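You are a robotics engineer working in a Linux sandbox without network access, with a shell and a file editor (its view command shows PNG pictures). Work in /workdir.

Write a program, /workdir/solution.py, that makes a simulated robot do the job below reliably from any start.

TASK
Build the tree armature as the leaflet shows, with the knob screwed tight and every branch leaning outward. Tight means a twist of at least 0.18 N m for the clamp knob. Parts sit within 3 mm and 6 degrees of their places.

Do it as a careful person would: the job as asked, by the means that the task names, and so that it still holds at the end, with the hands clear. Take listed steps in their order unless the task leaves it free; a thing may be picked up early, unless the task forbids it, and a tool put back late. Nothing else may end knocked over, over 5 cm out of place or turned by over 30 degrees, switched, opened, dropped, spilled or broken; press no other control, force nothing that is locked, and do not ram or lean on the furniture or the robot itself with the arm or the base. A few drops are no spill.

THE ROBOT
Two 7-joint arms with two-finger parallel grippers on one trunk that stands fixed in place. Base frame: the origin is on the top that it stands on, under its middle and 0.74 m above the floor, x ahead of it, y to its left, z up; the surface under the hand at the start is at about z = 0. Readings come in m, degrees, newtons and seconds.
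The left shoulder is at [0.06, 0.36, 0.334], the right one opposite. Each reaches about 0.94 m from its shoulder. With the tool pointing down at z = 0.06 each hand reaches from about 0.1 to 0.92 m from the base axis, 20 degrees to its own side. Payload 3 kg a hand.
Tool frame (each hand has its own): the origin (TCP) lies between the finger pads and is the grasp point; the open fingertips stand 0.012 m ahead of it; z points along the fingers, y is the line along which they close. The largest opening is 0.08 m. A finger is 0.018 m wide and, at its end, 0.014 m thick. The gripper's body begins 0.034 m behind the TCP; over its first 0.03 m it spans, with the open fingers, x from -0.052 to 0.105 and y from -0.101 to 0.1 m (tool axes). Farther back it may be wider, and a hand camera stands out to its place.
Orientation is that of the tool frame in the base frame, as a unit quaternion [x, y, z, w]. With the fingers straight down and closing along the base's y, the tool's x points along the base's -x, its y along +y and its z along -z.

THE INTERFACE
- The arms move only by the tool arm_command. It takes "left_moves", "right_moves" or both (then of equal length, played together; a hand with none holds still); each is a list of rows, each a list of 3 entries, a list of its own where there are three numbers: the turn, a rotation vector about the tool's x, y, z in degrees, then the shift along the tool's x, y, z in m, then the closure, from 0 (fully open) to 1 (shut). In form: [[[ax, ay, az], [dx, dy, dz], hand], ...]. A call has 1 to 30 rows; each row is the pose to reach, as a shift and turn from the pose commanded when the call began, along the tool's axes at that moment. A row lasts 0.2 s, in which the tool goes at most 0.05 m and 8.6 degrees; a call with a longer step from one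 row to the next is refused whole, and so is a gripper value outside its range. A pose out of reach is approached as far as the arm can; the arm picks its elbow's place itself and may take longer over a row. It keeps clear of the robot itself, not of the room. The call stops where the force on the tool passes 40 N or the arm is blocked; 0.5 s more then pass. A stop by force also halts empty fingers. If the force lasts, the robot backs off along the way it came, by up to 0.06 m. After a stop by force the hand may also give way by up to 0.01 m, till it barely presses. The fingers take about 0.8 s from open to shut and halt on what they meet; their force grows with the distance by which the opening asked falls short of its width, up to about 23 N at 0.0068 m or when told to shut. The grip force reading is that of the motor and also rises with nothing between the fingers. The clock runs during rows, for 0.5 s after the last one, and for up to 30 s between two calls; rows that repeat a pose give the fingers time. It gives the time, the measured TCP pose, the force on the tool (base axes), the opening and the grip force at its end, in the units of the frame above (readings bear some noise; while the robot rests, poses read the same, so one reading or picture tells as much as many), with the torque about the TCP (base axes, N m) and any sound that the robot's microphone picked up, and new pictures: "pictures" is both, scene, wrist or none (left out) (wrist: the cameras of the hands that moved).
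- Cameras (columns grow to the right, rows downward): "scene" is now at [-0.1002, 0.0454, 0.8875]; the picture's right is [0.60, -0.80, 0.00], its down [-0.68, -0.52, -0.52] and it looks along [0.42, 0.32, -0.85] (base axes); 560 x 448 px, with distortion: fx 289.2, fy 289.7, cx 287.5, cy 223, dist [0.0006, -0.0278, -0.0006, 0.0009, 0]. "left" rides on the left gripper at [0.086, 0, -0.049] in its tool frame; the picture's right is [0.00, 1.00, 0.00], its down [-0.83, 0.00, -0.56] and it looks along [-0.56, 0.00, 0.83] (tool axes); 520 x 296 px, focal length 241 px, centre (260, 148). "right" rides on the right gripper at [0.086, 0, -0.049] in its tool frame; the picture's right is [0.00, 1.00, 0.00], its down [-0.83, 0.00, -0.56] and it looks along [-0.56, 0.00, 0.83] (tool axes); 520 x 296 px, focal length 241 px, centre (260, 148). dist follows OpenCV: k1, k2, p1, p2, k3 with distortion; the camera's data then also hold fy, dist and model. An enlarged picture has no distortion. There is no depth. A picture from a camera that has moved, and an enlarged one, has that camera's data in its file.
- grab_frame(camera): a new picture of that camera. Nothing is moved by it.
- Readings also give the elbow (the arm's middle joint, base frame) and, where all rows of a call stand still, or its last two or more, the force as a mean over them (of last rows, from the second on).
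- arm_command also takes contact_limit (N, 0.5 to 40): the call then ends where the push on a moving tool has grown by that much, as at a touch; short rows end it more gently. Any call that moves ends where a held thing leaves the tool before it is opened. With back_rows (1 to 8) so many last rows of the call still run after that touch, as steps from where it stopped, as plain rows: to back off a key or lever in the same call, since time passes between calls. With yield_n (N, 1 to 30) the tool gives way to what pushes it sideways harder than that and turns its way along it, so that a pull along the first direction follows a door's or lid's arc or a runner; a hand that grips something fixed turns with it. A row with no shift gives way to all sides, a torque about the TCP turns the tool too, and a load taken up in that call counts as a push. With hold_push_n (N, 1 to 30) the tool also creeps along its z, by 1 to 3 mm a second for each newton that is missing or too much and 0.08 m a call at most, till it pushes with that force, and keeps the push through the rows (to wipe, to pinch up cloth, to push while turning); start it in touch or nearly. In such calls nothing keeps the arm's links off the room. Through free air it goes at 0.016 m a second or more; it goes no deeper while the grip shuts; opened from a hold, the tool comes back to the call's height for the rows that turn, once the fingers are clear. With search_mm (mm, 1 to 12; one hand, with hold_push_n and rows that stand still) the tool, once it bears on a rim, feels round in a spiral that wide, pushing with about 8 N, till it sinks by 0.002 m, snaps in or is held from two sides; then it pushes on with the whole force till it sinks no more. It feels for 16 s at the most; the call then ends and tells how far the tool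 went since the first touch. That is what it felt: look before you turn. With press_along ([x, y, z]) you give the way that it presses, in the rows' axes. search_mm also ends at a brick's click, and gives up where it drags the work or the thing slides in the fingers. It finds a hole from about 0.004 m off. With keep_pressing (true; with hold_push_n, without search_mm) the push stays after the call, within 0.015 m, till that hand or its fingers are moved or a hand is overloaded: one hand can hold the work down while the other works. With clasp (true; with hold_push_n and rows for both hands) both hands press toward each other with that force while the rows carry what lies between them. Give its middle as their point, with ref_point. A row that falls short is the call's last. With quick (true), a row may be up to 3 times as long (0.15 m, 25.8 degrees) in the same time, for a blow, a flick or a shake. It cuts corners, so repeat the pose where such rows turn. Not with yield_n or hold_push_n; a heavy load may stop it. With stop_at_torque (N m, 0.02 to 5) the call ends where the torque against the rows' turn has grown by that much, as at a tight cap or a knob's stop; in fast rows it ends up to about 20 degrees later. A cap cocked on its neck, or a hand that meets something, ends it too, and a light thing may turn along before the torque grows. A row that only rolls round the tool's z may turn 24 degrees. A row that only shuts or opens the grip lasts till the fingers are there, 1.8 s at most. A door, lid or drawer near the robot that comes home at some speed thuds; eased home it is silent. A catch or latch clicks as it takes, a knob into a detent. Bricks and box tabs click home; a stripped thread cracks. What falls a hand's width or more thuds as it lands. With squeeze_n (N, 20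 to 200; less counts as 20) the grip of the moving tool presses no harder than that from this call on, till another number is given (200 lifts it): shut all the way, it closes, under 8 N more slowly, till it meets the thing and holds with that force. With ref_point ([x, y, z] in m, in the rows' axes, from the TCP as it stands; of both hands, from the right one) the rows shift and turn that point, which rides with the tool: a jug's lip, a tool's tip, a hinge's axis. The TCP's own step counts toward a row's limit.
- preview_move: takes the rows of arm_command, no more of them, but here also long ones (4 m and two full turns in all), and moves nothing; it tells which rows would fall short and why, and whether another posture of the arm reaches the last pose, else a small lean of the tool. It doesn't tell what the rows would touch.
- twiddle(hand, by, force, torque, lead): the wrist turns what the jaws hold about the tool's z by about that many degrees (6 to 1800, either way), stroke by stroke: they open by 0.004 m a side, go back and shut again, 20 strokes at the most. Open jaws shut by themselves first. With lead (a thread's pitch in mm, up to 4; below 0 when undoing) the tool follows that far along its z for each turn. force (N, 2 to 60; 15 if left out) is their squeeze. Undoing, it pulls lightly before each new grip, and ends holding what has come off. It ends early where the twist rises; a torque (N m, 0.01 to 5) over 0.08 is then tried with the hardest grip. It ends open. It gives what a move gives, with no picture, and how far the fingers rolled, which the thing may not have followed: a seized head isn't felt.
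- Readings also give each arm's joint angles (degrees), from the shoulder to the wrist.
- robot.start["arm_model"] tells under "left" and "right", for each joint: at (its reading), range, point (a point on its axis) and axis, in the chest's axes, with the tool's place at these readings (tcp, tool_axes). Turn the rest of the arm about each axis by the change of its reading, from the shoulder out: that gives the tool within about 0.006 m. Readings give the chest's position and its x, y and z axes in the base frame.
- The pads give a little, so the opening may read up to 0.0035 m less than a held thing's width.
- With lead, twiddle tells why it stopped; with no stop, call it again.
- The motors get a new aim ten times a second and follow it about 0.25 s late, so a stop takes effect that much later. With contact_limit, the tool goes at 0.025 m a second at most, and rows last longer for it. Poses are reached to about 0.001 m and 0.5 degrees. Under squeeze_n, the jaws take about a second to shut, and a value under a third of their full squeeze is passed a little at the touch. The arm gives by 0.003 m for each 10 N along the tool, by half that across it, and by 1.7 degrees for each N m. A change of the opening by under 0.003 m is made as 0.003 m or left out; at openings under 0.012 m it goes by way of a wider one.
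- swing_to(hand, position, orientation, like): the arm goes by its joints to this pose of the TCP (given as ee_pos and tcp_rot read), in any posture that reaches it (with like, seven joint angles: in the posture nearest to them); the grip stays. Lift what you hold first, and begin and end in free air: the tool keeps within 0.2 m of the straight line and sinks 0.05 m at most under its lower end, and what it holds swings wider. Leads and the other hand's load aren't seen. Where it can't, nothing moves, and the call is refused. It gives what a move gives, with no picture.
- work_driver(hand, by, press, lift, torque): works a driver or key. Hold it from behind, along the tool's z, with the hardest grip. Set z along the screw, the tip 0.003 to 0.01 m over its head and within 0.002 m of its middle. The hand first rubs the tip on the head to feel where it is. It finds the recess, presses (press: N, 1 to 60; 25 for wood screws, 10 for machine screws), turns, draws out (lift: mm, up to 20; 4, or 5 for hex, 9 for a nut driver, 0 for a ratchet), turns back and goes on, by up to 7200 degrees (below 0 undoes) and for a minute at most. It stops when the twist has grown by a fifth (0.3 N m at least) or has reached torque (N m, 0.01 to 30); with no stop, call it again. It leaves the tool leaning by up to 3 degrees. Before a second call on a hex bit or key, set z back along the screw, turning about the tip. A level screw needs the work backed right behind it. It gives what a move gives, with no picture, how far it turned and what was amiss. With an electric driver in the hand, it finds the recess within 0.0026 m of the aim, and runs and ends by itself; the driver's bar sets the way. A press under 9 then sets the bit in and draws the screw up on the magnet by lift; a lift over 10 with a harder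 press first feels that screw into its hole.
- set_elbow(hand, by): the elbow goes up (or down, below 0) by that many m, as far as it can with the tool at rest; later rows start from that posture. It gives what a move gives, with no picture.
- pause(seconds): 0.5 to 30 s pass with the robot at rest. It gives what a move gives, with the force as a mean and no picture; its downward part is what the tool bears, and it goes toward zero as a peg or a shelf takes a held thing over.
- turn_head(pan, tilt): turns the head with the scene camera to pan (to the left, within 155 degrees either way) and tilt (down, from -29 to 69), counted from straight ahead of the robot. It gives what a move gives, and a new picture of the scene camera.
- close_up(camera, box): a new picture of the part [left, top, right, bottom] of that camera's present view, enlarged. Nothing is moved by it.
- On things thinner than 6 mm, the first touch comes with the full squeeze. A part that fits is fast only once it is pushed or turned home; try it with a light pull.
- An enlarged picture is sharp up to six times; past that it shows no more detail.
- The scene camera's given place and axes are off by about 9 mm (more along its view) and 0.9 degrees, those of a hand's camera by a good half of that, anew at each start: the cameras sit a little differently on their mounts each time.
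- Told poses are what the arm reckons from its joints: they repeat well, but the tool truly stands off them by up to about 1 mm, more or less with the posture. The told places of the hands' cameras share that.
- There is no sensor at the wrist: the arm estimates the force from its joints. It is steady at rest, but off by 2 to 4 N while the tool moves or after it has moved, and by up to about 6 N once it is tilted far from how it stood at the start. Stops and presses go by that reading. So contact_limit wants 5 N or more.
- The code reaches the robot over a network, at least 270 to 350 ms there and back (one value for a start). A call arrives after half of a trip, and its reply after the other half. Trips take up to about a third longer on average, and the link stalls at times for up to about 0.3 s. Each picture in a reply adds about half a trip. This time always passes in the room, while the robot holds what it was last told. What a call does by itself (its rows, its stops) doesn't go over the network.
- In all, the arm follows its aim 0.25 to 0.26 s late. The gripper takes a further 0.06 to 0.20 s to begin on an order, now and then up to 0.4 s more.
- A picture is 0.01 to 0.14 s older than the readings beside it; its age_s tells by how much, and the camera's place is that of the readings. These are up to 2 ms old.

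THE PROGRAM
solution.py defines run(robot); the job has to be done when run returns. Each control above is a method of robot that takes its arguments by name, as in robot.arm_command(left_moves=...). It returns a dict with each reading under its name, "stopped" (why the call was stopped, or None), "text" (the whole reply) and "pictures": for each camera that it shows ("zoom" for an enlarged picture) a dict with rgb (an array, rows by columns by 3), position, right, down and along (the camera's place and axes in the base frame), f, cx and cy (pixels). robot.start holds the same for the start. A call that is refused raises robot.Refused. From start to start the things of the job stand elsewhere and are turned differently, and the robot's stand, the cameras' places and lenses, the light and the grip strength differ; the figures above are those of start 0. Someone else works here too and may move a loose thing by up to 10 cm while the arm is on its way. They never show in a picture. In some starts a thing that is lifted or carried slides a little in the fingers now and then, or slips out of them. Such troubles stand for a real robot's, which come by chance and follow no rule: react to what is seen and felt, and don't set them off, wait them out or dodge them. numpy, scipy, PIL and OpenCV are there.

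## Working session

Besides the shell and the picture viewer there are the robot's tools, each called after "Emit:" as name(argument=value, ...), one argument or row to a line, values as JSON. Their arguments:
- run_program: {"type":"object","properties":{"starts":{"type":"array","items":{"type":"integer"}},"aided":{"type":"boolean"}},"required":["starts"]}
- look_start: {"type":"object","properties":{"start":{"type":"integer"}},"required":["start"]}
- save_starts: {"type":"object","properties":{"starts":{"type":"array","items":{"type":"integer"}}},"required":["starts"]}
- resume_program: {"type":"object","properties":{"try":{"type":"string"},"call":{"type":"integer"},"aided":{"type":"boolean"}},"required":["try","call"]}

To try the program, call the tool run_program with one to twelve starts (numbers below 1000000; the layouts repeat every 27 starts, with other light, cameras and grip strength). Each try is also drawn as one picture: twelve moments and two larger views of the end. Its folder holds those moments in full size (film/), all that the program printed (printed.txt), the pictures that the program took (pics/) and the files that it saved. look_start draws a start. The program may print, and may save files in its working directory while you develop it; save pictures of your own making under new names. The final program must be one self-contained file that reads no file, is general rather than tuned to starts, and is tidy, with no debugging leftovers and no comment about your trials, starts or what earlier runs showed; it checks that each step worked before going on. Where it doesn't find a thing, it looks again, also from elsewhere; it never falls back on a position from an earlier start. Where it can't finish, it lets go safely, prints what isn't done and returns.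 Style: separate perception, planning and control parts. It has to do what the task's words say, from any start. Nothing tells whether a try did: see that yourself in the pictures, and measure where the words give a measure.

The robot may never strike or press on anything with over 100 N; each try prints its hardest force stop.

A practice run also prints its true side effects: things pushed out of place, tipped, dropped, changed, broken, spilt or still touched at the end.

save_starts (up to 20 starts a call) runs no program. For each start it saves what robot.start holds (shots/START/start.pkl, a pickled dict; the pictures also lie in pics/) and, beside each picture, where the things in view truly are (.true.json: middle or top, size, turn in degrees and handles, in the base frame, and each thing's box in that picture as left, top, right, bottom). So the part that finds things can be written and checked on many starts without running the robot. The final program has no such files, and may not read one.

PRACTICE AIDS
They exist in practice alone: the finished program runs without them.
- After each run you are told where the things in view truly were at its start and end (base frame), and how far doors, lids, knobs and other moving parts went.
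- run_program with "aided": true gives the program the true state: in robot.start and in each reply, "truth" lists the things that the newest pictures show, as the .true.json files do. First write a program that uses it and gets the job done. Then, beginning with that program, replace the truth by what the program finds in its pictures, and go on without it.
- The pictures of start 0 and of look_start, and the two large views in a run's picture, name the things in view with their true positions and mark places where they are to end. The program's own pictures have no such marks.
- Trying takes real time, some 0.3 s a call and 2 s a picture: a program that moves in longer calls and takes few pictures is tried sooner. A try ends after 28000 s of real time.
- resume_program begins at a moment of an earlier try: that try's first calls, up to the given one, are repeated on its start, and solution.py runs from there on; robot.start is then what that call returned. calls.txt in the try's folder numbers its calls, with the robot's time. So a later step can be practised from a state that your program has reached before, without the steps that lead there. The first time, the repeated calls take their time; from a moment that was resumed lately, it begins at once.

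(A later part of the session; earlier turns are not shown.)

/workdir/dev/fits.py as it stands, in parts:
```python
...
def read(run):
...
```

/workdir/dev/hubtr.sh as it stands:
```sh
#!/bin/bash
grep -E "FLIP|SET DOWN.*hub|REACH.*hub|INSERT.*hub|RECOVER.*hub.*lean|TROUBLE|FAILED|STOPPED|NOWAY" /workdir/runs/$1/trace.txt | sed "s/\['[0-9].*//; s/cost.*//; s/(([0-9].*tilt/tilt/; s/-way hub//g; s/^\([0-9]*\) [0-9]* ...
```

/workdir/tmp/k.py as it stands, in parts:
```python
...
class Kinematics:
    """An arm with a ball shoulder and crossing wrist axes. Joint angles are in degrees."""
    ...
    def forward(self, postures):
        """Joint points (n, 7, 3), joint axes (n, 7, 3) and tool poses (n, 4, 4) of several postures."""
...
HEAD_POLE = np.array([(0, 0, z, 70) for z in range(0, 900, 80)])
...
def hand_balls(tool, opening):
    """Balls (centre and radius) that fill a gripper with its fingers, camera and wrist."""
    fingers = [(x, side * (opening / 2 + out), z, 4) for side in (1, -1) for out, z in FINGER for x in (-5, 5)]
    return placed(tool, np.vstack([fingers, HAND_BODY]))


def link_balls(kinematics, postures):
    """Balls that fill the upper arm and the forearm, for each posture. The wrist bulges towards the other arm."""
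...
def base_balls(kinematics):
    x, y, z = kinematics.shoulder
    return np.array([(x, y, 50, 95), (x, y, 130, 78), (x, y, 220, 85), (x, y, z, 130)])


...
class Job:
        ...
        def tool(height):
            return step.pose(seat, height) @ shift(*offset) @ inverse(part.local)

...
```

Emit:
run_program(
  starts=[225,226,227,228,230,232,233,234],
  aided=true,
)

```text
start 225: the program ran to its end; ended at 749 s after 409 calls; force stops 0; side effects: none; picture: runs/030_start225/film.png
truly, at the start (base frame, m): armature board middle [0.353, 0.274, 0.023], turned -92.0 degrees; square post middle [0.408, 0.43, 0.082], turned -89.0 degrees; large cork ring middle [0.181, 0.117, 0.008], turned -118.0 degrees; medium cork ring middle [0.177, -0.069, 0.008], turned -98.0 degrees; small cork ring middle [0.276, 0.123, 0.008], turned -103.0 degrees; four-way hub middle [0.387, 0.09, 0.01], turned -109.0 degrees; spacer middle [0.337, 0.396, 0.015], turned -116.0 degrees; two-way hub middle [0.481, -0.052, 0.01], turned -116.0 degrees; long branch middle [0.436, 0.666, 0.055], turned 1.0 degrees; long branch middle [0.437, 0.628, 0.055], turned 1.0 degrees; long branch middle [0.437, 0.59, 0.055], turned 1.0 degrees; long branch middle [0.437, 0.552, 0.055], turned 1.0 degrees; short branch middle [0.421, 0.514, 0.043], turned 1.0 degrees; short branch middle [0.421, 0.476, 0.043], turned 1.0 degrees; armature leaflet middle [0.617, 0.248, 0.133], turned -90.0 degrees; branch holder middle [0.415, 0.546, 0.011], turned -89.0 degrees
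truly, at the end (base frame, m): armature board middle [0.423, 0.255, 0.023], turned -92.0 degrees; square post middle [0.422, 0.254, 0.102], turned -92.0 degrees; large cork ring middle [0.423, 0.254, 0.057], turned 177.0 degrees; medium cork ring middle [0.422, 0.254, 0.073], turned 178.0 degrees; small cork ring middle [0.422, 0.255, 0.089], turned -92.0 degrees; four-way hub middle [0.26, 0.059, 0.043], turned -154.0 degrees; spacer middle [0.337, 0.396, 0.015], turned -116.0 degrees; two-way hub middle [0.481, -0.052, 0.01], turned -116.0 degrees; long branch middle [0.436, 0.666, 0.055], turned 0.0 degrees; long branch middle [0.436, 0.628, 0.055], turned 0.0 degrees; long branch middle [0.437, 0.59, 0.055], turned 0.0 degrees; long branch middle [0.437, 0.552, 0.055], turned 0.0 degrees; short branch middle [0.42, 0.514, 0.043], turned 0.0 degrees; short branch middle [0.421, 0.476, 0.043], turned 0.0 degrees; branch holder middle [0.415, 0.546, 0.011], turned -90.0 degrees; short log middle [0.38, -0.245, 0.025], turned -100.0 degrees
Trying again: the grip missed the small ring
Trying again: the right hand did not get through: out of reach
Trying again: the right hand did not get through: out of reach
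Trying again: the right hand did not get through: out of reach
Trying again: the right hand did not get through: out of reach
Trying again: the right hand did not get through: out of reach
Trying again: the right hand did not get through: out of reach
Giving up: the right hand did not get through: out of reach
Trying again: the right hand did not get through: out of reach
Trying again: the right hand did not get through: out of reach
Trying again: the right hand did not get through: out of reach
Trying again: the right hand did not get through: out of reach
Trying again: the right hand did not get through: out of reach
Trying again: the right hand did not get through: out of reach
Giving up: the right hand did not get through: out of reach
Not done: fit the four-way hub, fit the two-way hub, fit the spacer, fit the knob, fit the long branch, fit the long branch, fit the long branch, fit the long branch, fit the short branch, fit the short branch, tighten the knob
clock 749 wall 967 calls 409

start 226: the program ran to its end; ended at 884 s after 405 calls; force stops 0; side effects: none; picture: runs/030_start226/film.png
truly, at the start (base frame, m): armature board middle [0.369, 0.259, 0.023], turned -93.0 degrees; square post middle [0.359, 0.42, 0.082], turned -98.0 degrees; large cork ring middle [0.185, 0.06, 0.008], turned -71.0 degrees; medium cork ring middle [0.246, -0.022, 0.008], turned -91.0 degrees; small cork ring middle [0.188, 0.141, 0.008], turned -100.0 degrees; four-way hub middle [0.396, 0.095, 0.01], turned -97.0 degrees; spacer middle [0.282, 0.448, 0.015], turned -60.0 degrees; two-way hub middle [0.4, -0.03, 0.01], turned -70.0 degrees; long branch middle [0.422, 0.649, 0.055], turned -8.0 degrees; long branch middle [0.417, 0.612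, 0.055], turned -8.0 degrees; long branch middle [0.412, 0.574, 0.055], turned -8.0 degrees; long branch middle [0.406, 0.536, 0.055], turned -8.0 degrees; short branch middle [0.384, 0.501, 0.043], turned -8.0 degrees; short branch middle [0.379, 0.463, 0.043], turned -8.0 degrees; clamp knob middle [0.272, 0.5, 0.01], turned 174.0 degrees; armature leaflet middle [0.602, 0.243, 0.133], turned -85.0 degrees
truly, at the end (base frame, m): armature board middle [0.387, 0.139, 0.023], turned -93.0 degrees; square post middle [0.387, 0.139, 0.102], turned -93.0 degrees; large cork ring middle [0.387, 0.139, 0.057], turned -4.0 degrees; medium cork ring middle [0.387, 0.139, 0.073], turned -93.0 degrees; small cork ring middle [0.387, 0.139, 0.089], turned -92.0 degrees; four-way hub middle [0.2, 0.16, 0.043], turned -51.0 degrees; two-way hub middle [0.4, -0.03, 0.01], turned -70.0 degrees; long branch middle [0.422, 0.649, 0.055], turned -8.0 degrees; long branch middle [0.417, 0.612, 0.055], turned -8.0 degrees; long branch middle [0.411, 0.574, 0.055], turned -8.0 degrees; long branch middle [0.406, 0.536, 0.055], turned -8.0 degrees; short branch middle [0.384, 0.501, 0.043], turned -8.0 degrees; short branch middle [0.379, 0.463, 0.043], turned -8.0 degrees; tall log middle [0.41, -0.405, 0.06], turned 180.0 degrees; medium log middle [0.395, -0.325, 0.042], turned -140.0 degrees; toadstool stalk middle [0.325, -0.355, 0.022], turned 180.0 degrees
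Trying again: the four-way hub is out of reach
Trying again: the four-way hub is out of reach
Trying again: the four-way hub lies otherwise than it seemed
Trying again: the four-way hub is out of reach
Trying again: the four-way hub lies otherwise than it seemed
Trying again: the four-way hub lies otherwise than it seemed
Giving up: the four-way hub is out of reach
Not done: fit the four-way hub, fit the two-way hub, fit the spacer, fit the knob, fit the long branch, fit the long branch, fit the long branch, fit the long branch, fit the short branch, fit the short branch, tighten the knob
clock 884 wall 1224 calls 405

start 227: the program ran to its end; ended at 889 s after 449 calls; force stops 0; side effects: none; picture: runs/030_start227/film.png
truly, at the start (base frame, m): armature board middle [0.344, 0.264, 0.023], turned -83.0 degrees; square post middle [0.376, 0.457, 0.082], turned -107.0 degrees; large cork ring middle [0.176, 0.025, 0.008], turned -87.0 degrees; medium cork ring middle [0.266, 0.005, 0.008], turned -111.0 degrees; small cork ring middle [0.205, 0.208, 0.008], turned -60.0 degrees; four-way hub middle [0.386, 0.076, 0.01], turned -79.0 degrees; spacer middle [0.269, 0.42, 0.015], turned -123.0 degrees; two-way hub middle [0.379, -0.078, 0.01], turned -87.0 degrees; long branch middle [0.476, 0.673, 0.055], turned -17.0 degrees; long branch middle [0.464, 0.637, 0.055], turned -17.0 degrees; long branch middle [0.453, 0.601, 0.055], turned -17.0 degrees; long branch middle [0.442, 0.564, 0.055], turned -17.0 degrees; short branch middle [0.414, 0.533, 0.043], turned -17.0 degrees; short branch middle [0.403, 0.497, 0.043], turned -17.0 degrees; clamp knob middle [0.271, 0.48, 0.01], turned 166.0 degrees; armature leaflet middle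 [0.594, 0.151, 0.133], turned -98.0 degrees
truly, at the end (base frame, m): armature board middle [0.373, 0.144, 0.023], turned -83.0 degrees; square post middle [0.373, 0.144, 0.102], turned -83.0 degrees; large cork ring middle [0.373, 0.143, 0.057], turned -83.0 degrees; medium cork ring middle [0.373, 0.144, 0.073], turned -83.0 degrees; small cork ring middle [0.373, 0.144, 0.089], turned 7.0 degrees; four-way hub middle [0.373, 0.144, 0.107], turned -173.0 degrees; spacer middle [0.373, 0.144, 0.132], turned -83.0 degrees; two-way hub middle [0.373, 0.144, 0.157], turned -83.0 degrees; long branch middle [0.476, 0.673, 0.055], turned -17.0 degrees; long branch middle [0.464, 0.637, 0.055], turned -17.0 degrees; long branch middle [0.453, 0.601, 0.055], turned -17.0 degrees; long branch middle [0.442, 0.564, 0.055], turned -17.0 degrees; short branch middle [0.414, 0.533, 0.043], turned -17.0 degrees; short branch middle [0.403, 0.497, 0.043], turned -17.0 degrees; tall log middle [0.41, -0.405, 0.06], turned 180.0 degrees; medium log middle [0.395, -0.325, 0.042], turned -140.0 degrees
clock 888 wall 1219 calls 449

start 228: the program ran to its end; ended at 1250 s after 518 calls; force stops 0; side effects: none; picture: runs/030_start228/film.png
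truly, at the start (base frame, m): armature board middle [0.331, 0.371, 0.023], turned -101.0 degrees; square post middle [0.436, 0.522, 0.082], turned -76.0 degrees; large cork ring middle [0.178, 0.185, 0.008], turned -92.0 degrees; medium cork ring middle [0.168, 0.06, 0.008], turned -115.0 degrees; small cork ring middle [0.272, 0.204, 0.008], turned -77.0 degrees; four-way hub middle [0.386, 0.17, 0.01], turned -94.0 degrees; spacer middle [0.227, 0.529, 0.015], turned -102.0 degrees; two-way hub middle [0.47, 0.077, 0.01], turned -91.0 degrees; long branch middle [0.409, 0.759, 0.055], turned 14.0 degrees; long branch middle [0.418, 0.722, 0.055], turned 14.0 degrees; long branch middle [0.427, 0.685, 0.055], turned 14.0 degrees; long branch middle [0.436, 0.648, 0.055], turned 14.0 degrees; short branch middle [0.429, 0.607, 0.043], turned 14.0 degrees; short branch middle [0.438, 0.57, 0.043], turned 14.0 degrees; clamp knob middle [0.224, 0.624, 0.01], turned 158.0 degrees; branch holder middle [0.416, 0.637, 0.011], turned -76.0 degrees
truly, at the end (base frame, m): armature board middle [0.399, 0.232, 0.023], turned -102.0 degrees; square post middle [0.399, 0.232, 0.102], turned -102.0 degrees; large cork ring middle [0.399, 0.232, 0.057], turned -102.0 degrees; medium cork ring middle [0.399, 0.232, 0.073], turned 170.0 degrees; small cork ring middle [0.399, 0.232, 0.089], turned -102.0 degrees; four-way hub middle [0.399, 0.232, 0.107], turned -101.0 degrees; spacer middle [0.399, 0.232, 0.132], turned 168.0 degrees; two-way hub middle [0.399, 0.232, 0.157], turned -102.0 degrees; long branch middle [0.409, 0.759, 0.055], turned 14.0 degrees; long branch middle [0.418, 0.722, 0.055], turned 14.0 degrees; long branch middle [0.427, 0.685, 0.055], turned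 14.0 degrees; long branch middle [0.436, 0.648, 0.055], turned 14.0 degrees; short branch middle [0.429, 0.607, 0.043], turned 14.0 degrees; short branch middle [0.438, 0.57, 0.043], turned 14.0 degrees; clamp knob middle [0.224, 0.624, 0.01], turned 158.0 degrees; tall log middle [0.41, -0.305, 0.06], turned 180.0 degrees
Trying again: the two-way hub is out of reach
Trying again: there is no way for the four-way hub to its place
Trying again: the grip missed the spacer
clock 1250 wall 2198 calls 518

start 230: the program ran to its end; ended at 897 s after 404 calls; force stops 0; side effects: none; picture: runs/030_start230/film.png
truly, at the start (base frame, m): armature board middle [0.306, 0.249, 0.023], turned -86.0 degrees; square post middle [0.399, 0.458, 0.082], turned -84.0 degrees; large cork ring middle [0.185, 0.08, 0.008], turned -88.0 degrees; medium cork ring middle [0.214, -0.031, 0.008], turned -72.0 degrees; small cork ring middle [0.257, 0.068, 0.008], turned -99.0 degrees; four-way hub middle [0.382, 0.076, 0.01], turned -81.0 degrees; spacer middle [0.344, 0.397, 0.015], turned -112.0 degrees; two-way hub middle [0.429, -0.039, 0.01], turned -82.0 degrees; long branch middle [0.403, 0.696, 0.055], turned 6.0 degrees; long branch middle [0.407, 0.658, 0.055], turned 6.0 degrees; long branch middle [0.412, 0.621, 0.055], turned 6.0 degrees; long branch middle [0.416, 0.583, 0.055], turned 6.0 degrees; short branch middle [0.404, 0.543, 0.043], turned 6.0 degrees; short branch middle [0.408, 0.506, 0.043], turned 6.0 degrees; clamp knob middle [0.296, 0.535, 0.01], turned 154.0 degrees; armature leaflet middle [0.589, 0.198, 0.133], turned -85.0 degrees
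truly, at the end (base frame, m): armature board middle [0.383, 0.149, 0.023], turned -86.0 degrees; square post middle [0.383, 0.149, 0.102], turned -175.0 degrees; large cork ring middle [0.383, 0.149, 0.057], turned -86.0 degrees; medium cork ring middle [0.383, 0.149, 0.073], turned 4.0 degrees; small cork ring middle [0.383, 0.149, 0.089], turned -86.0 degrees; four-way hub middle [0.383, 0.149, 0.107], turned 4.0 degrees; spacer middle [0.383, 0.149, 0.132], turned -174.0 degrees; two-way hub middle [0.384, 0.149, 0.157], turned -86.0 degrees; long branch middle [0.403, 0.696, 0.055], turned 6.0 degrees; long branch middle [0.407, 0.658, 0.055], turned 6.0 degrees; long branch middle [0.412, 0.621, 0.055], turned 6.0 degrees; long branch middle [0.416, 0.583, 0.055], turned 6.0 degrees; short branch middle [0.403, 0.543, 0.043], turned 6.0 degrees; short branch middle [0.407, 0.506, 0.043], turned 6.0 degrees; clamp knob middle [0.296, 0.535, 0.01], turned 154.0 degrees; tall log middle [0.41, -0.405, 0.06], turned 180.0 degrees
Trying again: the two-way hub is out of reach
clock 897 wall 1447 calls 404

start 232: the program ran to its end; ended at 1038 s after 485 calls; force stops 0; side effects: none; picture: runs/030_start232/film.png
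truly, at the start (base frame, m): armature board middle [0.368, 0.271, 0.023], turned -79.0 degrees; square post middle [0.351, 0.428, 0.082], turned -93.0 degrees; large cork ring middle [0.182, 0.137, 0.008], turned -113.0 degrees; medium cork ring middle [0.179, -0.024, 0.008], turned -51.0 degrees; small cork ring middle [0.26, 0.108, 0.008], turned -86.0 degrees; four-way hub middle [0.424, 0.082, 0.01], turned -106.0 degrees; two-way hub middle [0.408, -0.053, 0.01], turned -74.0 degrees; long branch middle [0.395, 0.662, 0.055], turned -3.0 degrees; long branch middle [0.393, 0.624, 0.055], turned -3.0 degrees; long branch middle [0.391, 0.586, 0.055], turned -3.0 degrees; long branch middle [0.389, 0.548, 0.055], turned -3.0 degrees; short branch middle [0.37, 0.511, 0.043], turned -3.0 degrees; short branch middle [0.368, 0.473, 0.043], turned -3.0 degrees; branch holder middle [0.366, 0.544, 0.011], turned -93.0 degrees; armature leaflet middle [0.61, 0.275, 0.133], turned -91.0 degrees
truly, at the end (base frame, m): armature board middle [0.373, 0.115, 0.023], turned -75.0 degrees; square post middle [0.373, 0.115, 0.102], turned -164.0 degrees; large cork ring middle [0.373, 0.115, 0.057], turned -75.0 degrees; medium cork ring middle [0.373, 0.114, 0.073], turned 16.0 degrees; small cork ring middle [0.373, 0.114, 0.089], turned -74.0 degrees; four-way hub middle [0.373, 0.115, 0.107], turned -74.0 degrees; spacer middle [0.373, 0.115, 0.132], turned -74.0 degrees; two-way hub middle [0.373, 0.114, 0.157], turned -74.0 degrees; long branch middle [0.395, 0.662, 0.055], turned -3.0 degrees; long branch middle [0.393, 0.624, 0.055], turned -3.0 degrees; long branch middle [0.391, 0.586, 0.055], turned -3.0 degrees; long branch middle [0.388, 0.548, 0.055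], turned -3.0 degrees; short branch middle [0.369, 0.511, 0.043], turned -3.0 degrees; short branch middle [0.367, 0.473, 0.043], turned -3.0 degrees; tall log middle [0.41, -0.405, 0.06], turned 180.0 degrees; medium log middle [0.395, -0.325, 0.042], turned -140.0 degrees
Trying again: the grip missed the board
Trying again: the two-way hub is out of reach
clock 1038 wall 1501 calls 485

start 233: the program ran to its end; ended at 1231 s after 545 calls; force stops 0; side effects: none; picture: runs/030_start233/film.png
truly, at the start (base frame, m): armature board middle [0.374, 0.278, 0.023], turned -89.0 degrees; square post middle [0.445, 0.457, 0.082], turned -67.0 degrees; large cork ring middle [0.199, 0.01, 0.008], turned -100.0 degrees; medium cork ring middle [0.285, -0.08, 0.008], turned -117.0 degrees; small cork ring middle [0.24, 0.197, 0.008], turned -127.0 degrees; four-way hub middle [0.405, 0.083, 0.01], turned -68.0 degrees; two-way hub middle [0.37, -0.053, 0.01], turned -67.0 degrees; long branch middle [0.382, 0.687, 0.055], turned 23.0 degrees; long branch middle [0.396, 0.652, 0.055], turned 23.0 degrees; long branch middle [0.411, 0.617, 0.055], turned 23.0 degrees; long branch middle [0.426, 0.582, 0.055], turned 23.0 degrees; short branch middle [0.425, 0.54, 0.043], turned 23.0 degrees; short branch middle [0.44, 0.505, 0.043], turned 23.0 degrees; armature leaflet middle [0.617, 0.292, 0.133], turned -87.0 degrees; branch holder middle [0.408, 0.568, 0.011], turned -67.0 degrees
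truly, at the end (base frame, m): armature board middle [0.41, 0.238, 0.023], turned -89.0 degrees; square post middle [0.41, 0.238, 0.102], turned -179.0 degrees; large cork ring middle [0.411, 0.238, 0.057], turned 2.0 degrees; medium cork ring middle [0.411, 0.238, 0.073], turned -178.0 degrees; small cork ring middle [0.411, 0.238, 0.089], turned -89.0 degrees; four-way hub middle [0.41, 0.238, 0.107], turned 1.0 degrees; spacer middle [0.411, 0.238, 0.132], turned -89.0 degrees; two-way hub middle [0.411, 0.238, 0.157], turned -90.0 degrees; long branch middle [0.382, 0.687, 0.055], turned 23.0 degrees; long branch middle [0.396, 0.652, 0.055], turned 23.0 degrees; long branch middle [0.411, 0.617, 0.055], turned 23.0 degrees; long branch middle [0.426, 0.582, 0.055], turned 23.0 degrees; short branch middle [0.425, 0.54, 0.043], turned 23.0 degrees; short branch middle [0.44, 0.505, 0.043], turned 23.0 degrees; tall log middle [0.41, -0.405, 0.06], turned 180.0 degrees; medium log middle [0.395, -0.325, 0.042], turned -140.0 degrees
Trying again: the grip missed the four-way hub
Trying again: the four-way hub has slipped out of the right hand
clock 1231 wall 1699 calls 545

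start 234: the program ran to its end; ended at 828 s after 385 calls; force stops 0; side effects: none; picture: runs/030_start234/film.png
truly, at the start (base frame, m): armature board middle [0.287, 0.274, 0.023], turned -84.0 degrees; square post middle [0.397, 0.459, 0.082], turned -83.0 degrees; large cork ring middle [0.19, 0.052, 0.008], turned -59.0 degrees; medium cork ring middle [0.232, -0.036, 0.008], turned -68.0 degrees; small cork ring middle [0.268, 0.138, 0.008], turned -106.0 degrees; four-way hub middle [0.404, 0.089, 0.01], turned -103.0 degrees; two-way hub middle [0.344, -0.084, 0.01], turned -104.0 degrees; long branch middle [0.397, 0.697, 0.055], turned 7.0 degrees; long branch middle [0.402, 0.659, 0.055], turned 7.0 degrees; long branch middle [0.407, 0.621, 0.055], turned 7.0 degrees; long branch middle [0.412, 0.583, 0.055], turned 7.0 degrees; short branch middle [0.4, 0.544, 0.043], turned 7.0 degrees; short branch middle [0.405, 0.506, 0.043], turned 7.0 degrees; armature leaflet middle [0.616, 0.255, 0.133], turned -90.0 degrees; branch holder middle [0.391, 0.575, 0.011], turned -83.0 degrees
truly, at the end (base frame, m): armature board middle [0.407, 0.255, 0.023], turned -83.0 degrees; square post middle [0.407, 0.255, 0.102], turned -83.0 degrees; large cork ring middle [0.407, 0.255, 0.057], turned 6.0 degrees; medium cork ring middle [0.407, 0.255, 0.073], turned -85.0 degrees; small cork ring middle [0.407, 0.255, 0.089], turned 97.0 degrees; four-way hub middle [0.407, 0.255, 0.107], turned 97.0 degrees; spacer middle [0.407, 0.255, 0.132], turned -85.0 degrees; two-way hub middle [0.407, 0.255, 0.157], turned -84.0 degrees; long branch middle [0.397, 0.697, 0.055], turned 7.0 degrees; long branch middle [0.402, 0.659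, 0.055], turned 7.0 degrees; long branch middle [0.407, 0.621, 0.055], turned 7.0 degrees; long branch middle [0.412, 0.583, 0.055], turned 7.0 degrees; short branch middle [0.4, 0.544, 0.043], turned 7.0 degrees; short branch middle [0.404, 0.506, 0.043], turned 7.0 degrees; tall log middle [0.41, -0.405, 0.06], turned 180.0 degrees; medium log middle [0.395, -0.325, 0.042], turned -140.0 degrees
Trying again: the two-way hub is out of reach
clock 828 wall 1274 calls 385
```

```bash
cd /workdir; for s in 225 226 227 228 230 232 233 234; do echo "== $s"; dev/hubtr.sh 030_start$s 60; done | cut -c1-1800; cat dev/tilts.py | head -20
```

```text
== 225
146 TROUBLE take the grip missed the small ring;191 INJECTED FLIP four;199 REACH four left tilt 15;215 DOWN four [260.   60.   43.1];227 REACH four right tilt 60;237 DOWN four [260.   60.   43.1];245 REACH four right tilt 38;262 DOWN four [260.  60.  10.];262 FLIP DONE;279 RECOVER four 3 [259.8  60.3   9.4] lean 179 ;291 REACH four left tilt 15;307 DOWN four [260.   60.   43.1];319 REACH four right tilt 38;329 TROUBLE glide the right hand did not get through: out of reach;335 TROUBLE glide the right hand did not get through: out of reach;341 TROUBLE glide the right hand did not get through: out of reach;347 TROUBLE glide the right hand did not get through: out of reach;353 TROUBLE glide the right hand did not get through: out of reach;359 TROUBLE glide the right hand did not get through: out of reach;365 TROUBLE glide the right hand did not get through: out of reach;373 TROUBLE glide the right hand did not get through: out of reach;379 TROUBLE glide the right hand did not get through: out of reach;385 TROUBLE glide the right hand did not get through: out of reach;391 TROUBLE glide the right hand did not get through: out of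 reach;397 TROUBLE glide the right hand did not get through: out of reach;403 TROUBLE glide the right hand did not get through: out of reach;409 TROUBLE glide the right hand did not get through: out of reach;
== 226
51 REACH four left tilt 15;60 DOWN four [240. 640.  10.];177 INJECTED FLIP four;189 REACH four left tilt 15;205 DOWN four [240.  640.   43.1];219 REACH four left tilt 38;229 DOWN four [240.  640.   43.1];243 REACH four left tilt 60;258 DOWN four [300. 320.  10.];258 FLIP DONE;273 RECOVER four 3 [299.6 320.4   9.9] lean 180 ;285 REACH four right tilt 15;301 DOWN four [200.  160.   43.1];301 TROUBLE make_room the four is out of reach;323 RECOVER four 3 [199.8 160.8  42.2] lean 90 ;323 TROUBLE make_room the four is out of reach;339 RECOVER four 3 [199.7 161.1  41.5] lean 90 ;350 TROUBLE reach the four lies otherwise than it seemed;352 TROUBLE make_room the four is out of reach;374 RECOVER four 3 [199.6 160.5  43.1] lean 90 ;387 TROUBLE reach the four lies otherwise than it seemed;395 TROUBLE reach the four lies otherwise than it seemed;397 TROUBLE make_room the four is out of reach;
== 227
43 INJECTED FLIP four;51 REACH four left tilt 15;67 DOWN four [380.   80.   43.1];79 REACH four right tilt 60;95 DOWN four [380.  80.  10.];95 FLIP HIDDEN;95 FLIP DONE;107 REACH four left tilt 15;116 DOWN four [280. 640.  10.];245 REACH four left tilt 15;256 INSERT four True tilt 14 [ 0.2 -0.   0.3  0.1 -0.1  0.2];275 RECOVER four 3 [372.9 144.9 107. ] lean 180 ;289 REACH four left tilt 52;299 DOWN four [340.  320.   43.1];305 REACH four left tilt 38;315 DOWN four [160.  680.   43.1];324 REACH four left tilt 60;335 INSERT four True tilt 31 [0.2 0.3 0.2 0.2 0.  0. ];363 INJECTED FLIP two;384 REACH two left tilt 30;400 DOWN two False;415 RECOVER two 3 [287.3 625.4  12.5] lean 88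 ;415 FLIP DONE;423 REACH two left tilt 42;434 INSERT two True tilt 48 [-0.3 -0.2 -0.2 -0.2  0.1  0.2];
== 228
43 INJECTED FLIP four;55 REACH four right tilt 15;71 DOWN four [340.   80.   43.1];83 REACH four left tilt 38;99 DOWN four [340.  80.  10.];99 FLIP DONE;114 RECOVER four 3 [340.   79.4  10. ] lean 180 ;114 INJECTED FLIP two;126 REACH four right tilt 0;135 DOWN four [400. 200.  10.];141 REACH four right tilt 0;150 DOWN four [320.  40.  10.];158 REACH four right tilt 15;167 DOWN four [380. 180.  10.];173 REACH four right tilt 15;182 DOWN four [260. 100.  10.];182 TROUBLE make_room the two is out of reach;199 RECOVER two 3 [470.6  77.1  10.8] lean 1 ;341 REACH four left tilt 15;357 DOWN four [240.   60.   43.1];369 REACH four right tilt 38;381 NOWAY right 18.455319767086177 [231.4  70.2  51.7];385 NOWAY right 48.45531976708618 [231.4  70.2  51.7];389 NOWAY right 78.45531976708618 [231.4  70.2  51.7];393 NOWAY right 108.45531976708618 [231.4  70.2  51.7];393 TROUBLE set_down there is no way for the four to its place;402 DOWN four [240.   60.   43.1];410 REACH four right tilt 38;421 INSERT four True tilt 52 [-0.7 -0.3 -0.2 -0.1 -0.1 -0.3];439 TROUBLE take the grip missed the spacer;493 REACH two right tilt 0;504 INSERT two True tilt 0 [ 0.6 -0.2  0.4 -0.1  0.1  0.3];
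== 230
43 INJECTED FLIP four;51 REACH four left tilt 15;67 DOWN four [380.   80.   43.1];80 REACH four right tilt 38;90 DOWN four [380.  80.  10.];90 FLIP DONE;109 RECOVER four 3 [381.5  80.9   9.3] lean 179 ;109 INJECTED FLIP two;117 REACH four left tilt 0;126 DOWN four [520. 600.  10.];126 TROUBLE make_room the two is out of reach;152 RECOVER two 4 [429.2 -38.2  10. ] lean 0 ;277 REACH four left tilt 15;293 DOWN four [180.   40.   43.1];301 REACH four left tilt 60;318 DOWN four [200.  660.   43.1];332 REACH four left tilt 38;343 INSERT four True tilt 52 [ 0.  -0.3  0.2 -0.3 -0.1 -0.1];379 REACH two left tilt 15;390 INSERT two True tilt 15 [ 0.   0.4  0.3 -0.1  0.1 -0. ];
== 232
55 REACH four right tilt 0;64 DOWN four [520.   0.  10.];73 TROUBLE take the grip missed the board;219 INJECTED FLIP four;237 REACH four left tilt 52;247 DOWN four [340.  300.   43.1];253 REACH four left tilt 38;263 DOWN four [220.  680.   43.1];277 REACH four left tilt 60;292 DOWN four [340. 300.  10.];292 FLIP HIDDEN;292 FLIP DONE;304 REACH four right tilt 0;315 INSERT four True tilt 0 [ 0.1  0.2 -0.2 -0.2 -0.  -0.3];334 RECOVER four 3 [372.9 114.4 105.8] lean 179 ;346 REACH four left tilt 52;362 DOWN four [520.  600.   43.1];368 REACH four left tilt 38;378 DOWN four [220.  680.   43.1];386 REACH four left tilt 60;403 INSERT four True tilt 31 [ 0.2 -0.5 -0.4 -0.2  0.   0.3];430 INJECTED FLIP two;430 TROUBLE make_room the two is out of reach;452 RECOVER two 3 [407.7 -53.4  10. ] lean 0 ;460 REACH two right tilt 0;471 INSERT two True tilt 0 [-0.   0.  -0.2  0.   0.1  0.1];
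== 233
160 INJECTED FLIP four;172 REACH four left tilt 15;188 DOWN four [320.   60.   43.1];200 REACH four right tilt 38;211 DOWN four [200.   60.   43.1];220 REACH four right tilt 60;230 DOWN four [320.  60.  10.];230 FLIP DONE;245 RECOVER four 3 [320.7  60.5  10. ] lean 180 ;257 REACH four left tilt 15;258 TROUBLE take the grip missed the four;276 RECOVER four 3 [248.6  82.9   8.6] lean 180 ;284 REACH four left tilt 15;294 DOWN four [320.   60.   43.1];312 REACH four right tilt 38;314 STOPPED arm_command stopped in row 5 (right hand): the held thing left ;314 TROUBLE order the four has slipped out of the right hand;342 RECOVER four 3 [331.   59.5   8.5] lean 0 ;350 REACH four right tilt 0;361 INSERT four True tilt 0 [-0.  -0.2 -0.5 -0.1 -0.1 -0. ];393 INJECTED FLIP two;405 REACH two right tilt 52;414 DOWN two False;435 RECOVER two 3 [240.8 123.9  11. ] lean 89 ;435 FLIP DONE;443 REACH two left tilt 42;455 INSERT two True tilt 48 [ 0.1 -0.1  1.1  0.1 -0.2  0.1];475 RECOVER two 3 [410.1 238.  155.1] lean 180 ;483 REACH two left tilt 29;493 DOWN two False;508 RECOVER two 3 [414.   25.3   9.5] lean 0 ;520 REACH two right tilt 0;531 INSERT two True tilt 0 [ 0.5 -0.3 -0.4 -0.1 -0.1 -0.1];
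== 234
43 INJECTED FLIP four;51 REACH four left tilt 15;67 DOWN four [380.   60.   43.1];79 REACH four right tilt 38;90 DOWN four [380.  60.  10.];90 FLIP DONE;105 RECOVER four 3 [380.8  61.9  10.5] lean 179 ;230 REACH four left tilt 15;246 DOWN four [220.   60.   43.1];258 REACH four right tilt 38;268 DOWN four [220.   60.   43.1];277 REACH four right tilt 60;295 INSERT four True tilt 31 [ 0.2 -0.4  0.2 -0.1 -0.2 -0. ];327 INJECTED FLIP two;327 TROUBLE make_room the two is out of reach;348 RECOVER two 3 [343.3 -84.3   9.2] lean 2 ;360 REACH two left tilt 0;371 INSERT two True tilt 1 [-0.2 -0.3 -1.3  0.1  0.2 -0. ];
from fits import *
for s in sys.argv[2:]:
    C,F=read(f'{sys.argv[1]}_start{s}'); out={}
    for n,kw,r in C:
        if isinstance(r,dict):
            for t in r.get('truth') or []:
                if 'hub' in t['name'] and t.get('middle',t.get('centre'))[2]<0.16:
                    L=out.setdefault(t['name'][:4],[]); v=(round(t.get('tilt',0)/90)*90)
                    if not L or L[-1]!=v: L.append(v)
    print(s,out)
```

```bash
cd /workdir; grep -n "TROUBLE" -B8 -A10 runs/030_start225/trace.txt | grep -A40 -m1 "four-way" | head -5 >/dev/null; n=$(grep -n "did not get through" runs/030_start225/trace.txt | head -1 | cut -d: -f1); sed -n "$((n-8)),$((n+16))p" runs/030_start225/trace.txt | cut -c1-240
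```

```text
308 666s   glide err [-0.2 -0.  -1.4  0.   0.   0. ]
312 673s   glide err [-0.7 -0.6  0.6  0.   0.1  0. ]
317 681s   fit  four-way hub 0.94/436 [-0.6  0.1 -0.8 -0.  -0.1 -0.1] at [270.4  56.9  42.7] 
318 684s   glide err [-0.6 -0.1  0.  -0.1 -0.   0.1]
319 688s   feel err [-0.   0.4 -0.2 -0.1 -0.   0.1] at [273.6  55.4  42.9] F [-1.9  1.3  1.6] w 55.0 
319 688s REACH four-way hub right tilt 38 yaw -19 cost 0.8 [  30.4   29.1   22.4  131.8   39.    41.8 -143.5]
320 690s   grip True at [274.4  55.8  43.7] F [-3.   0.8  4.2] w 36.2 19.7
326 705s   feel err [-0.7  0.1 -1.4  0.1  0.1  0.3] at [253.5  73.   43.6] F [0.7 0.7 1.3] w 36.2 stopped in row 18 (right hand): the force on the tool change
329 709s TROUBLE glide the right hand did not get through: out of reach
330 709s   preview right hand would fall short: row 1 (row 1: the arm would meet the other arm; short by 0.08 m and 0.0 degrees; no clear posture reaches the last pose from here; it does with the tool turned by [-5.0, 1
331 709s   preview right hand would fall short: row 1 (row 1: the arm would meet the other arm; short by 0.088 m and 0.0 degrees; another posture of the arm reaches the last pose)
332 709s   preview right hand would fall short: row 1 (row 1: the arm would meet the other arm; short by 0.089 m and 0.0 degrees; no clear posture reaches the last pose from here; it does with the tool turned by [6.0, 1
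333 709s   preview right hand would fall short: row 1 (row 1: the arm would meet the other arm; short by 0.089 m and 0.0 degrees; no clear posture reaches the last pose from here; it does with the tool turned by [6.0, 1
334 709s   preview right hand would fall short: row 1 (row 1: the arm would meet the other arm; short by 0.087 m and 0.0 degrees; another posture of the arm reaches the last pose)
335 712s TROUBLE glide the right hand did not get through: out of reach
336 712s   preview right hand would fall short: row 1 (row 1: the arm would meet the other arm; short by 0.08 m and 0.0 degrees; no clear posture reaches the last pose from here; it does with the tool turned by [-5.0, 1
337 712s   preview right hand would fall short: row 1 (row 1: the arm would meet the other arm; short by 0.088 m and 0.0 degrees; another posture of the arm reaches the last pose)
338 712s   preview right hand would fall short: row 1 (row 1: the arm would meet the other arm; short by 0.089 m and 0.0 degrees; no clear posture reaches the last pose from here; it does with the tool turned by [6.0, 1
339 712s   preview right hand would fall short: row 1 (row 1: the arm would meet the other arm; short by 0.089 m and 0.0 degrees; no clear posture reaches the last pose from here; it does with the tool turned by [6.0, 1
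340 712s   preview right hand would fall short: row 1 (row 1: the arm would meet the other arm; short by 0.087 m and 0.0 degrees; another posture of the arm reaches the last pose)
341 715s TROUBLE glide the right hand did not get through: out of reach
342 715s   preview right hand would fall short: row 1 (row 1: the arm would meet the other arm; short by 0.08 m and 0.0 degrees; no clear posture reaches the last pose from here; it does with the tool turned by [-5.0, 1
343 715s   preview right hand would fall short: row 1 (row 1: the arm would meet the other arm; short by 0.088 m and 0.0 degrees; another posture of the arm reaches the last pose)
344 715s   preview right hand would fall short: row 1 (row 1: the arm would meet the other arm; short by 0.089 m and 0.0 degrees; no clear posture reaches the last pose from here; it does with the tool turned by [6.0, 1
345 715s   preview right hand would fall short: row 1 (row 1: the arm would meet the other arm; short by 0.089 m and 0.0 degrees; no clear posture reaches the last pose from here; it does with the tool turned by [6.0, 1
```

```bash
cd /workdir/dev; python tilts.py 030 225 226 227 228 230 232 233 234; cat > t_stuck.py <<'E'
from fits import *
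C,F=read('030_start225'); r=C[329][2]; L,R=Kinematics(C[0][2],'left'),Kinematics(C[0][2],'right')
q=np.array(r['right_joint angles']); tool=R.forward(q)[2][0]; print(q,tool[:3,3],tool[:3,2])
mine=np.vstack([hand_balls(tool,55),link_balls(R,q)[0]]); ql=np.array(r['left_joint angles'])
other=np.vstack([base_balls(L),link_balls(L,ql)[0],HEAD_POLE])
g=np.linalg.norm(mine[:,None,:3]-other[:,:3],axis=2)-other[:,3]-mine[:,None,3]
for i in np.argsort(g.ravel())[:6]:
    a,b=np.unravel_index(i,g.shape); print(round(g[a,b]),a-len(mine),mine[a],b,other[b])
for i in range(330,335): print(C[i][2]['text'][:330])
for i in range(320,330): print(i,C[i][0],C[i][2].get('right_ee_pos'),C[i][2].get('right_joint angles'))
E
python t_stuck.py; n=$(grep -n "is out of reach" ../runs/030_start226/trace.txt | head -1 | cut -d: -f1); sed -n "$((n-3)),$((n+45))p" ../runs/030_start226/trace.txt | grep -v FIND | cut -c1-170
```

```text
225 {'four': [0, 90, 180, 90], 'two-': [0]}
226 {'four': [0, 90, 180, 90], 'two-': [0]}
227 {'four': [0, 90, 180, 90, 0], 'two-': [0, 90, 0]}
228 {'four': [0, 90, 180, 90, 0], 'two-': [0]}
230 {'four': [0, 90, 180, 90, 0], 'two-': [0]}
232 {'four': [0, 90, 180, 90, 0], 'two-': [0]}
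233 {'four': [0, 90, 180, 90, 0], 'two-': [0, 90, 180, 90, 0]}
234 {'four': [0, 90, 180, 90, 0], 'two-': [0]}
[  37.3   35.1   41.2  115.7  -44.6   78.9 -190.3] [245.6  88.4  99.8] [ 0.3 -0.6 -0.8]
-3 -12 [177.8 226.4 296.9  55. ] 3 [ 60.2 359.9 333.9 130. ]
36 -13 [191.3 198.8 257.5  55. ] 3 [ 60.2 359.9 333.9 130. ]
36 -2 [145.   75.4 351.   60. ] 19 [  0.   0. 320.  70.]
41 -2 [145.   75.4 351.   60. ] 20 [  0.   0. 400.  70.]
42 -3 [130.7 110.9 307.2  60. ] 19 [  0.   0. 320.  70.]
51 -1 [175.4  45.  396.8  60. ] 20 [  0.   0. 400.  70.]
right hand would fall short: row 1 (row 1: the arm would meet the other arm; short by 0.08 m and 0.0 degrees; no clear posture reaches the last pose from here; it does with the tool turned by [-5.0, 11.0, -9.0] degrees about the base axes)
right hand would fall short: row 1 (row 1: the arm would meet the other arm; short by 0.088 m and 0.0 degrees; another posture of the arm reaches the last pose)
right hand would fall short: row 1 (row 1: the arm would meet the other arm; short by 0.089 m and 0.0 degrees; no clear posture reaches the last pose from here; it does with the tool turned by [6.0, 12.0, -6.0] degrees about the base axes)
right hand would fall short: row 1 (row 1: the arm would meet the other arm; short by 0.089 m and 0.0 degrees; no clear posture reaches the last pose from here; it does with the tool turned by [6.0, 12.0, -6.0] degrees about the base axes)
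right hand would fall short: row 1 (row 1: the arm would meet the other arm; short by 0.087 m and 0.0 degrees; another posture of the arm reaches the last pose)
320 arm_command [0.2744, 0.0558, 0.0437] [30.4, 29.1, 22.4, 131.6, 38.8, 42.1, -143.3]
321 arm_command [0.2739, 0.0556, 0.1227] [28.2, 16.9, 24.2, 134.2, 38.5, 50.8, -138.7]
322 arm_command [0.2738, 0.0554, 0.349] [25.0, -7.5, 23.3, 125.7, 37.9, 81.0, -126.0]
323 swing_to [0.253, 0.0728, 0.3493] [29.8, 14.2, 44.6, 100.8, -15.4, 107.0, -187.1]
324 preview_move None None
325 arm_command [0.2535, 0.0725, 0.1239] [34.5, 29.9, 42.5, 119.2, -42.6, 78.6, -192.8]
326 arm_command [0.2535, 0.073, 0.0436] [38.1, 40.5, 37.4, 116.8, -49.4, 74.1, -187.2]
327 arm_command [0.2536, 0.0729, 0.0436] [38.1, 40.5, 37.4, 116.8, -49.4, 74.1, -187.2]
328 arm_command [0.246, 0.0883, 0.0662] [38.9, 39.3, 39.0, 114.8, -47.2, 76.9, -188.2]
329 arm_command [0.2458, 0.0885, 0.1001] [37.3, 35.1, 41.2, 115.7, -44.6, 78.9, -190.3]
301 610s   glide err [-0.9 -0.8 -0.4 -0.3 -0.2  0.1]
301 610s SET DOWN four-way hub [200.  160.   43.1]
301 610s MADE ROOM four-way hub
301 610s TROUBLE make_room the four-way hub is out of reach
303 612s   glide err [-0.2 -0.5 -1.  -0.5 -0.1  0.1]
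310 623s   elbow [ 97.  -11.5 -28.8 131.    8.   67.1  55. ]
323 648s RECOVER four-way hub 3 [199.8 160.8  42.2] lean 90 ['0.85/1268 [200. 161.  43.]', '0.85/1270 [200. 161.  42.]', '0.84/1270 [200. 161.  42.]', '0.84/1267 [200. 16
323 648s TROUBLE make_room the four-way hub is out of reach
325 667s   elbow [  67.8  -53.5  -15.5  167.9  -15.2   50.5 -174.8]
339 689s RECOVER four-way hub 3 [199.7 161.1  41.5] lean 90 ['0.85/1267 [200. 161.  42.]', '0.84/1267 [200. 161.  42.]', '0.84/1267 [200. 161.  41.]', '0.84/1265 [200. 16
341 712s   elbow [  67.7  -53.5  -15.5  167.9  -15.2   50.4 -174.8]
350 728s   fit  four-way hub 0.81/505 [-0.   0.1 -0.3  0.   0.  -0. ] at [192.1 154.   43.2] 
350 728s   verified four-way hub True [199.9 160.3  43.2] lean 90
350 728s TROUBLE reach the four-way hub lies otherwise than it seemed
352 737s TROUBLE make_room the four-way hub is out of reach
361 753s   elbow [ 95.4 -11.2 -27.4 130.7   8.3  67.6  55.1]
374 778s RECOVER four-way hub 3 [199.6 160.5  43.1] lean 90 ['0.87/1269 [200. 160.  43.]', '0.87/1269 [200. 160.  43.]', '0.87/1269 [200. 160.  43.]', '0.87/1269 [200. 16
376 809s   elbow [  67.7  -53.5  -15.5  168.   -15.2   50.3 -174.9]
376 809s   no direct swing left [  67.7  -53.5  -15.5  168.   -15.2   50.3 -174.9] [ 10.7 -16.7  -1.3 144.   40.5  98.9  37. ] [ 0.   0.   0.   0.   9.3 17.  18.3 10.4  0
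387 825s   fit  four-way hub 0.84/421 [ 0.1  0.1  0.1  0.1  0.  -0.1] at [207.6 166.3  43.3] 
387 825s   verified four-way hub True [199.8 160.   43.3] lean 90
387 825s TROUBLE reach the four-way hub lies otherwise than it seemed
395 852s   fit  four-way hub 0.88/421 [ 0.1  0.1  0.2 -0.   0.  -0. ] at [207.5 166.2  43. ] 
395 852s   verified four-way hub True [199.7 160.   43. ] lean 90
395 852s TROUBLE reach the four-way hub lies otherwise than it seemed
397 862s TROUBLE make_room the four-way hub is out of reach
```

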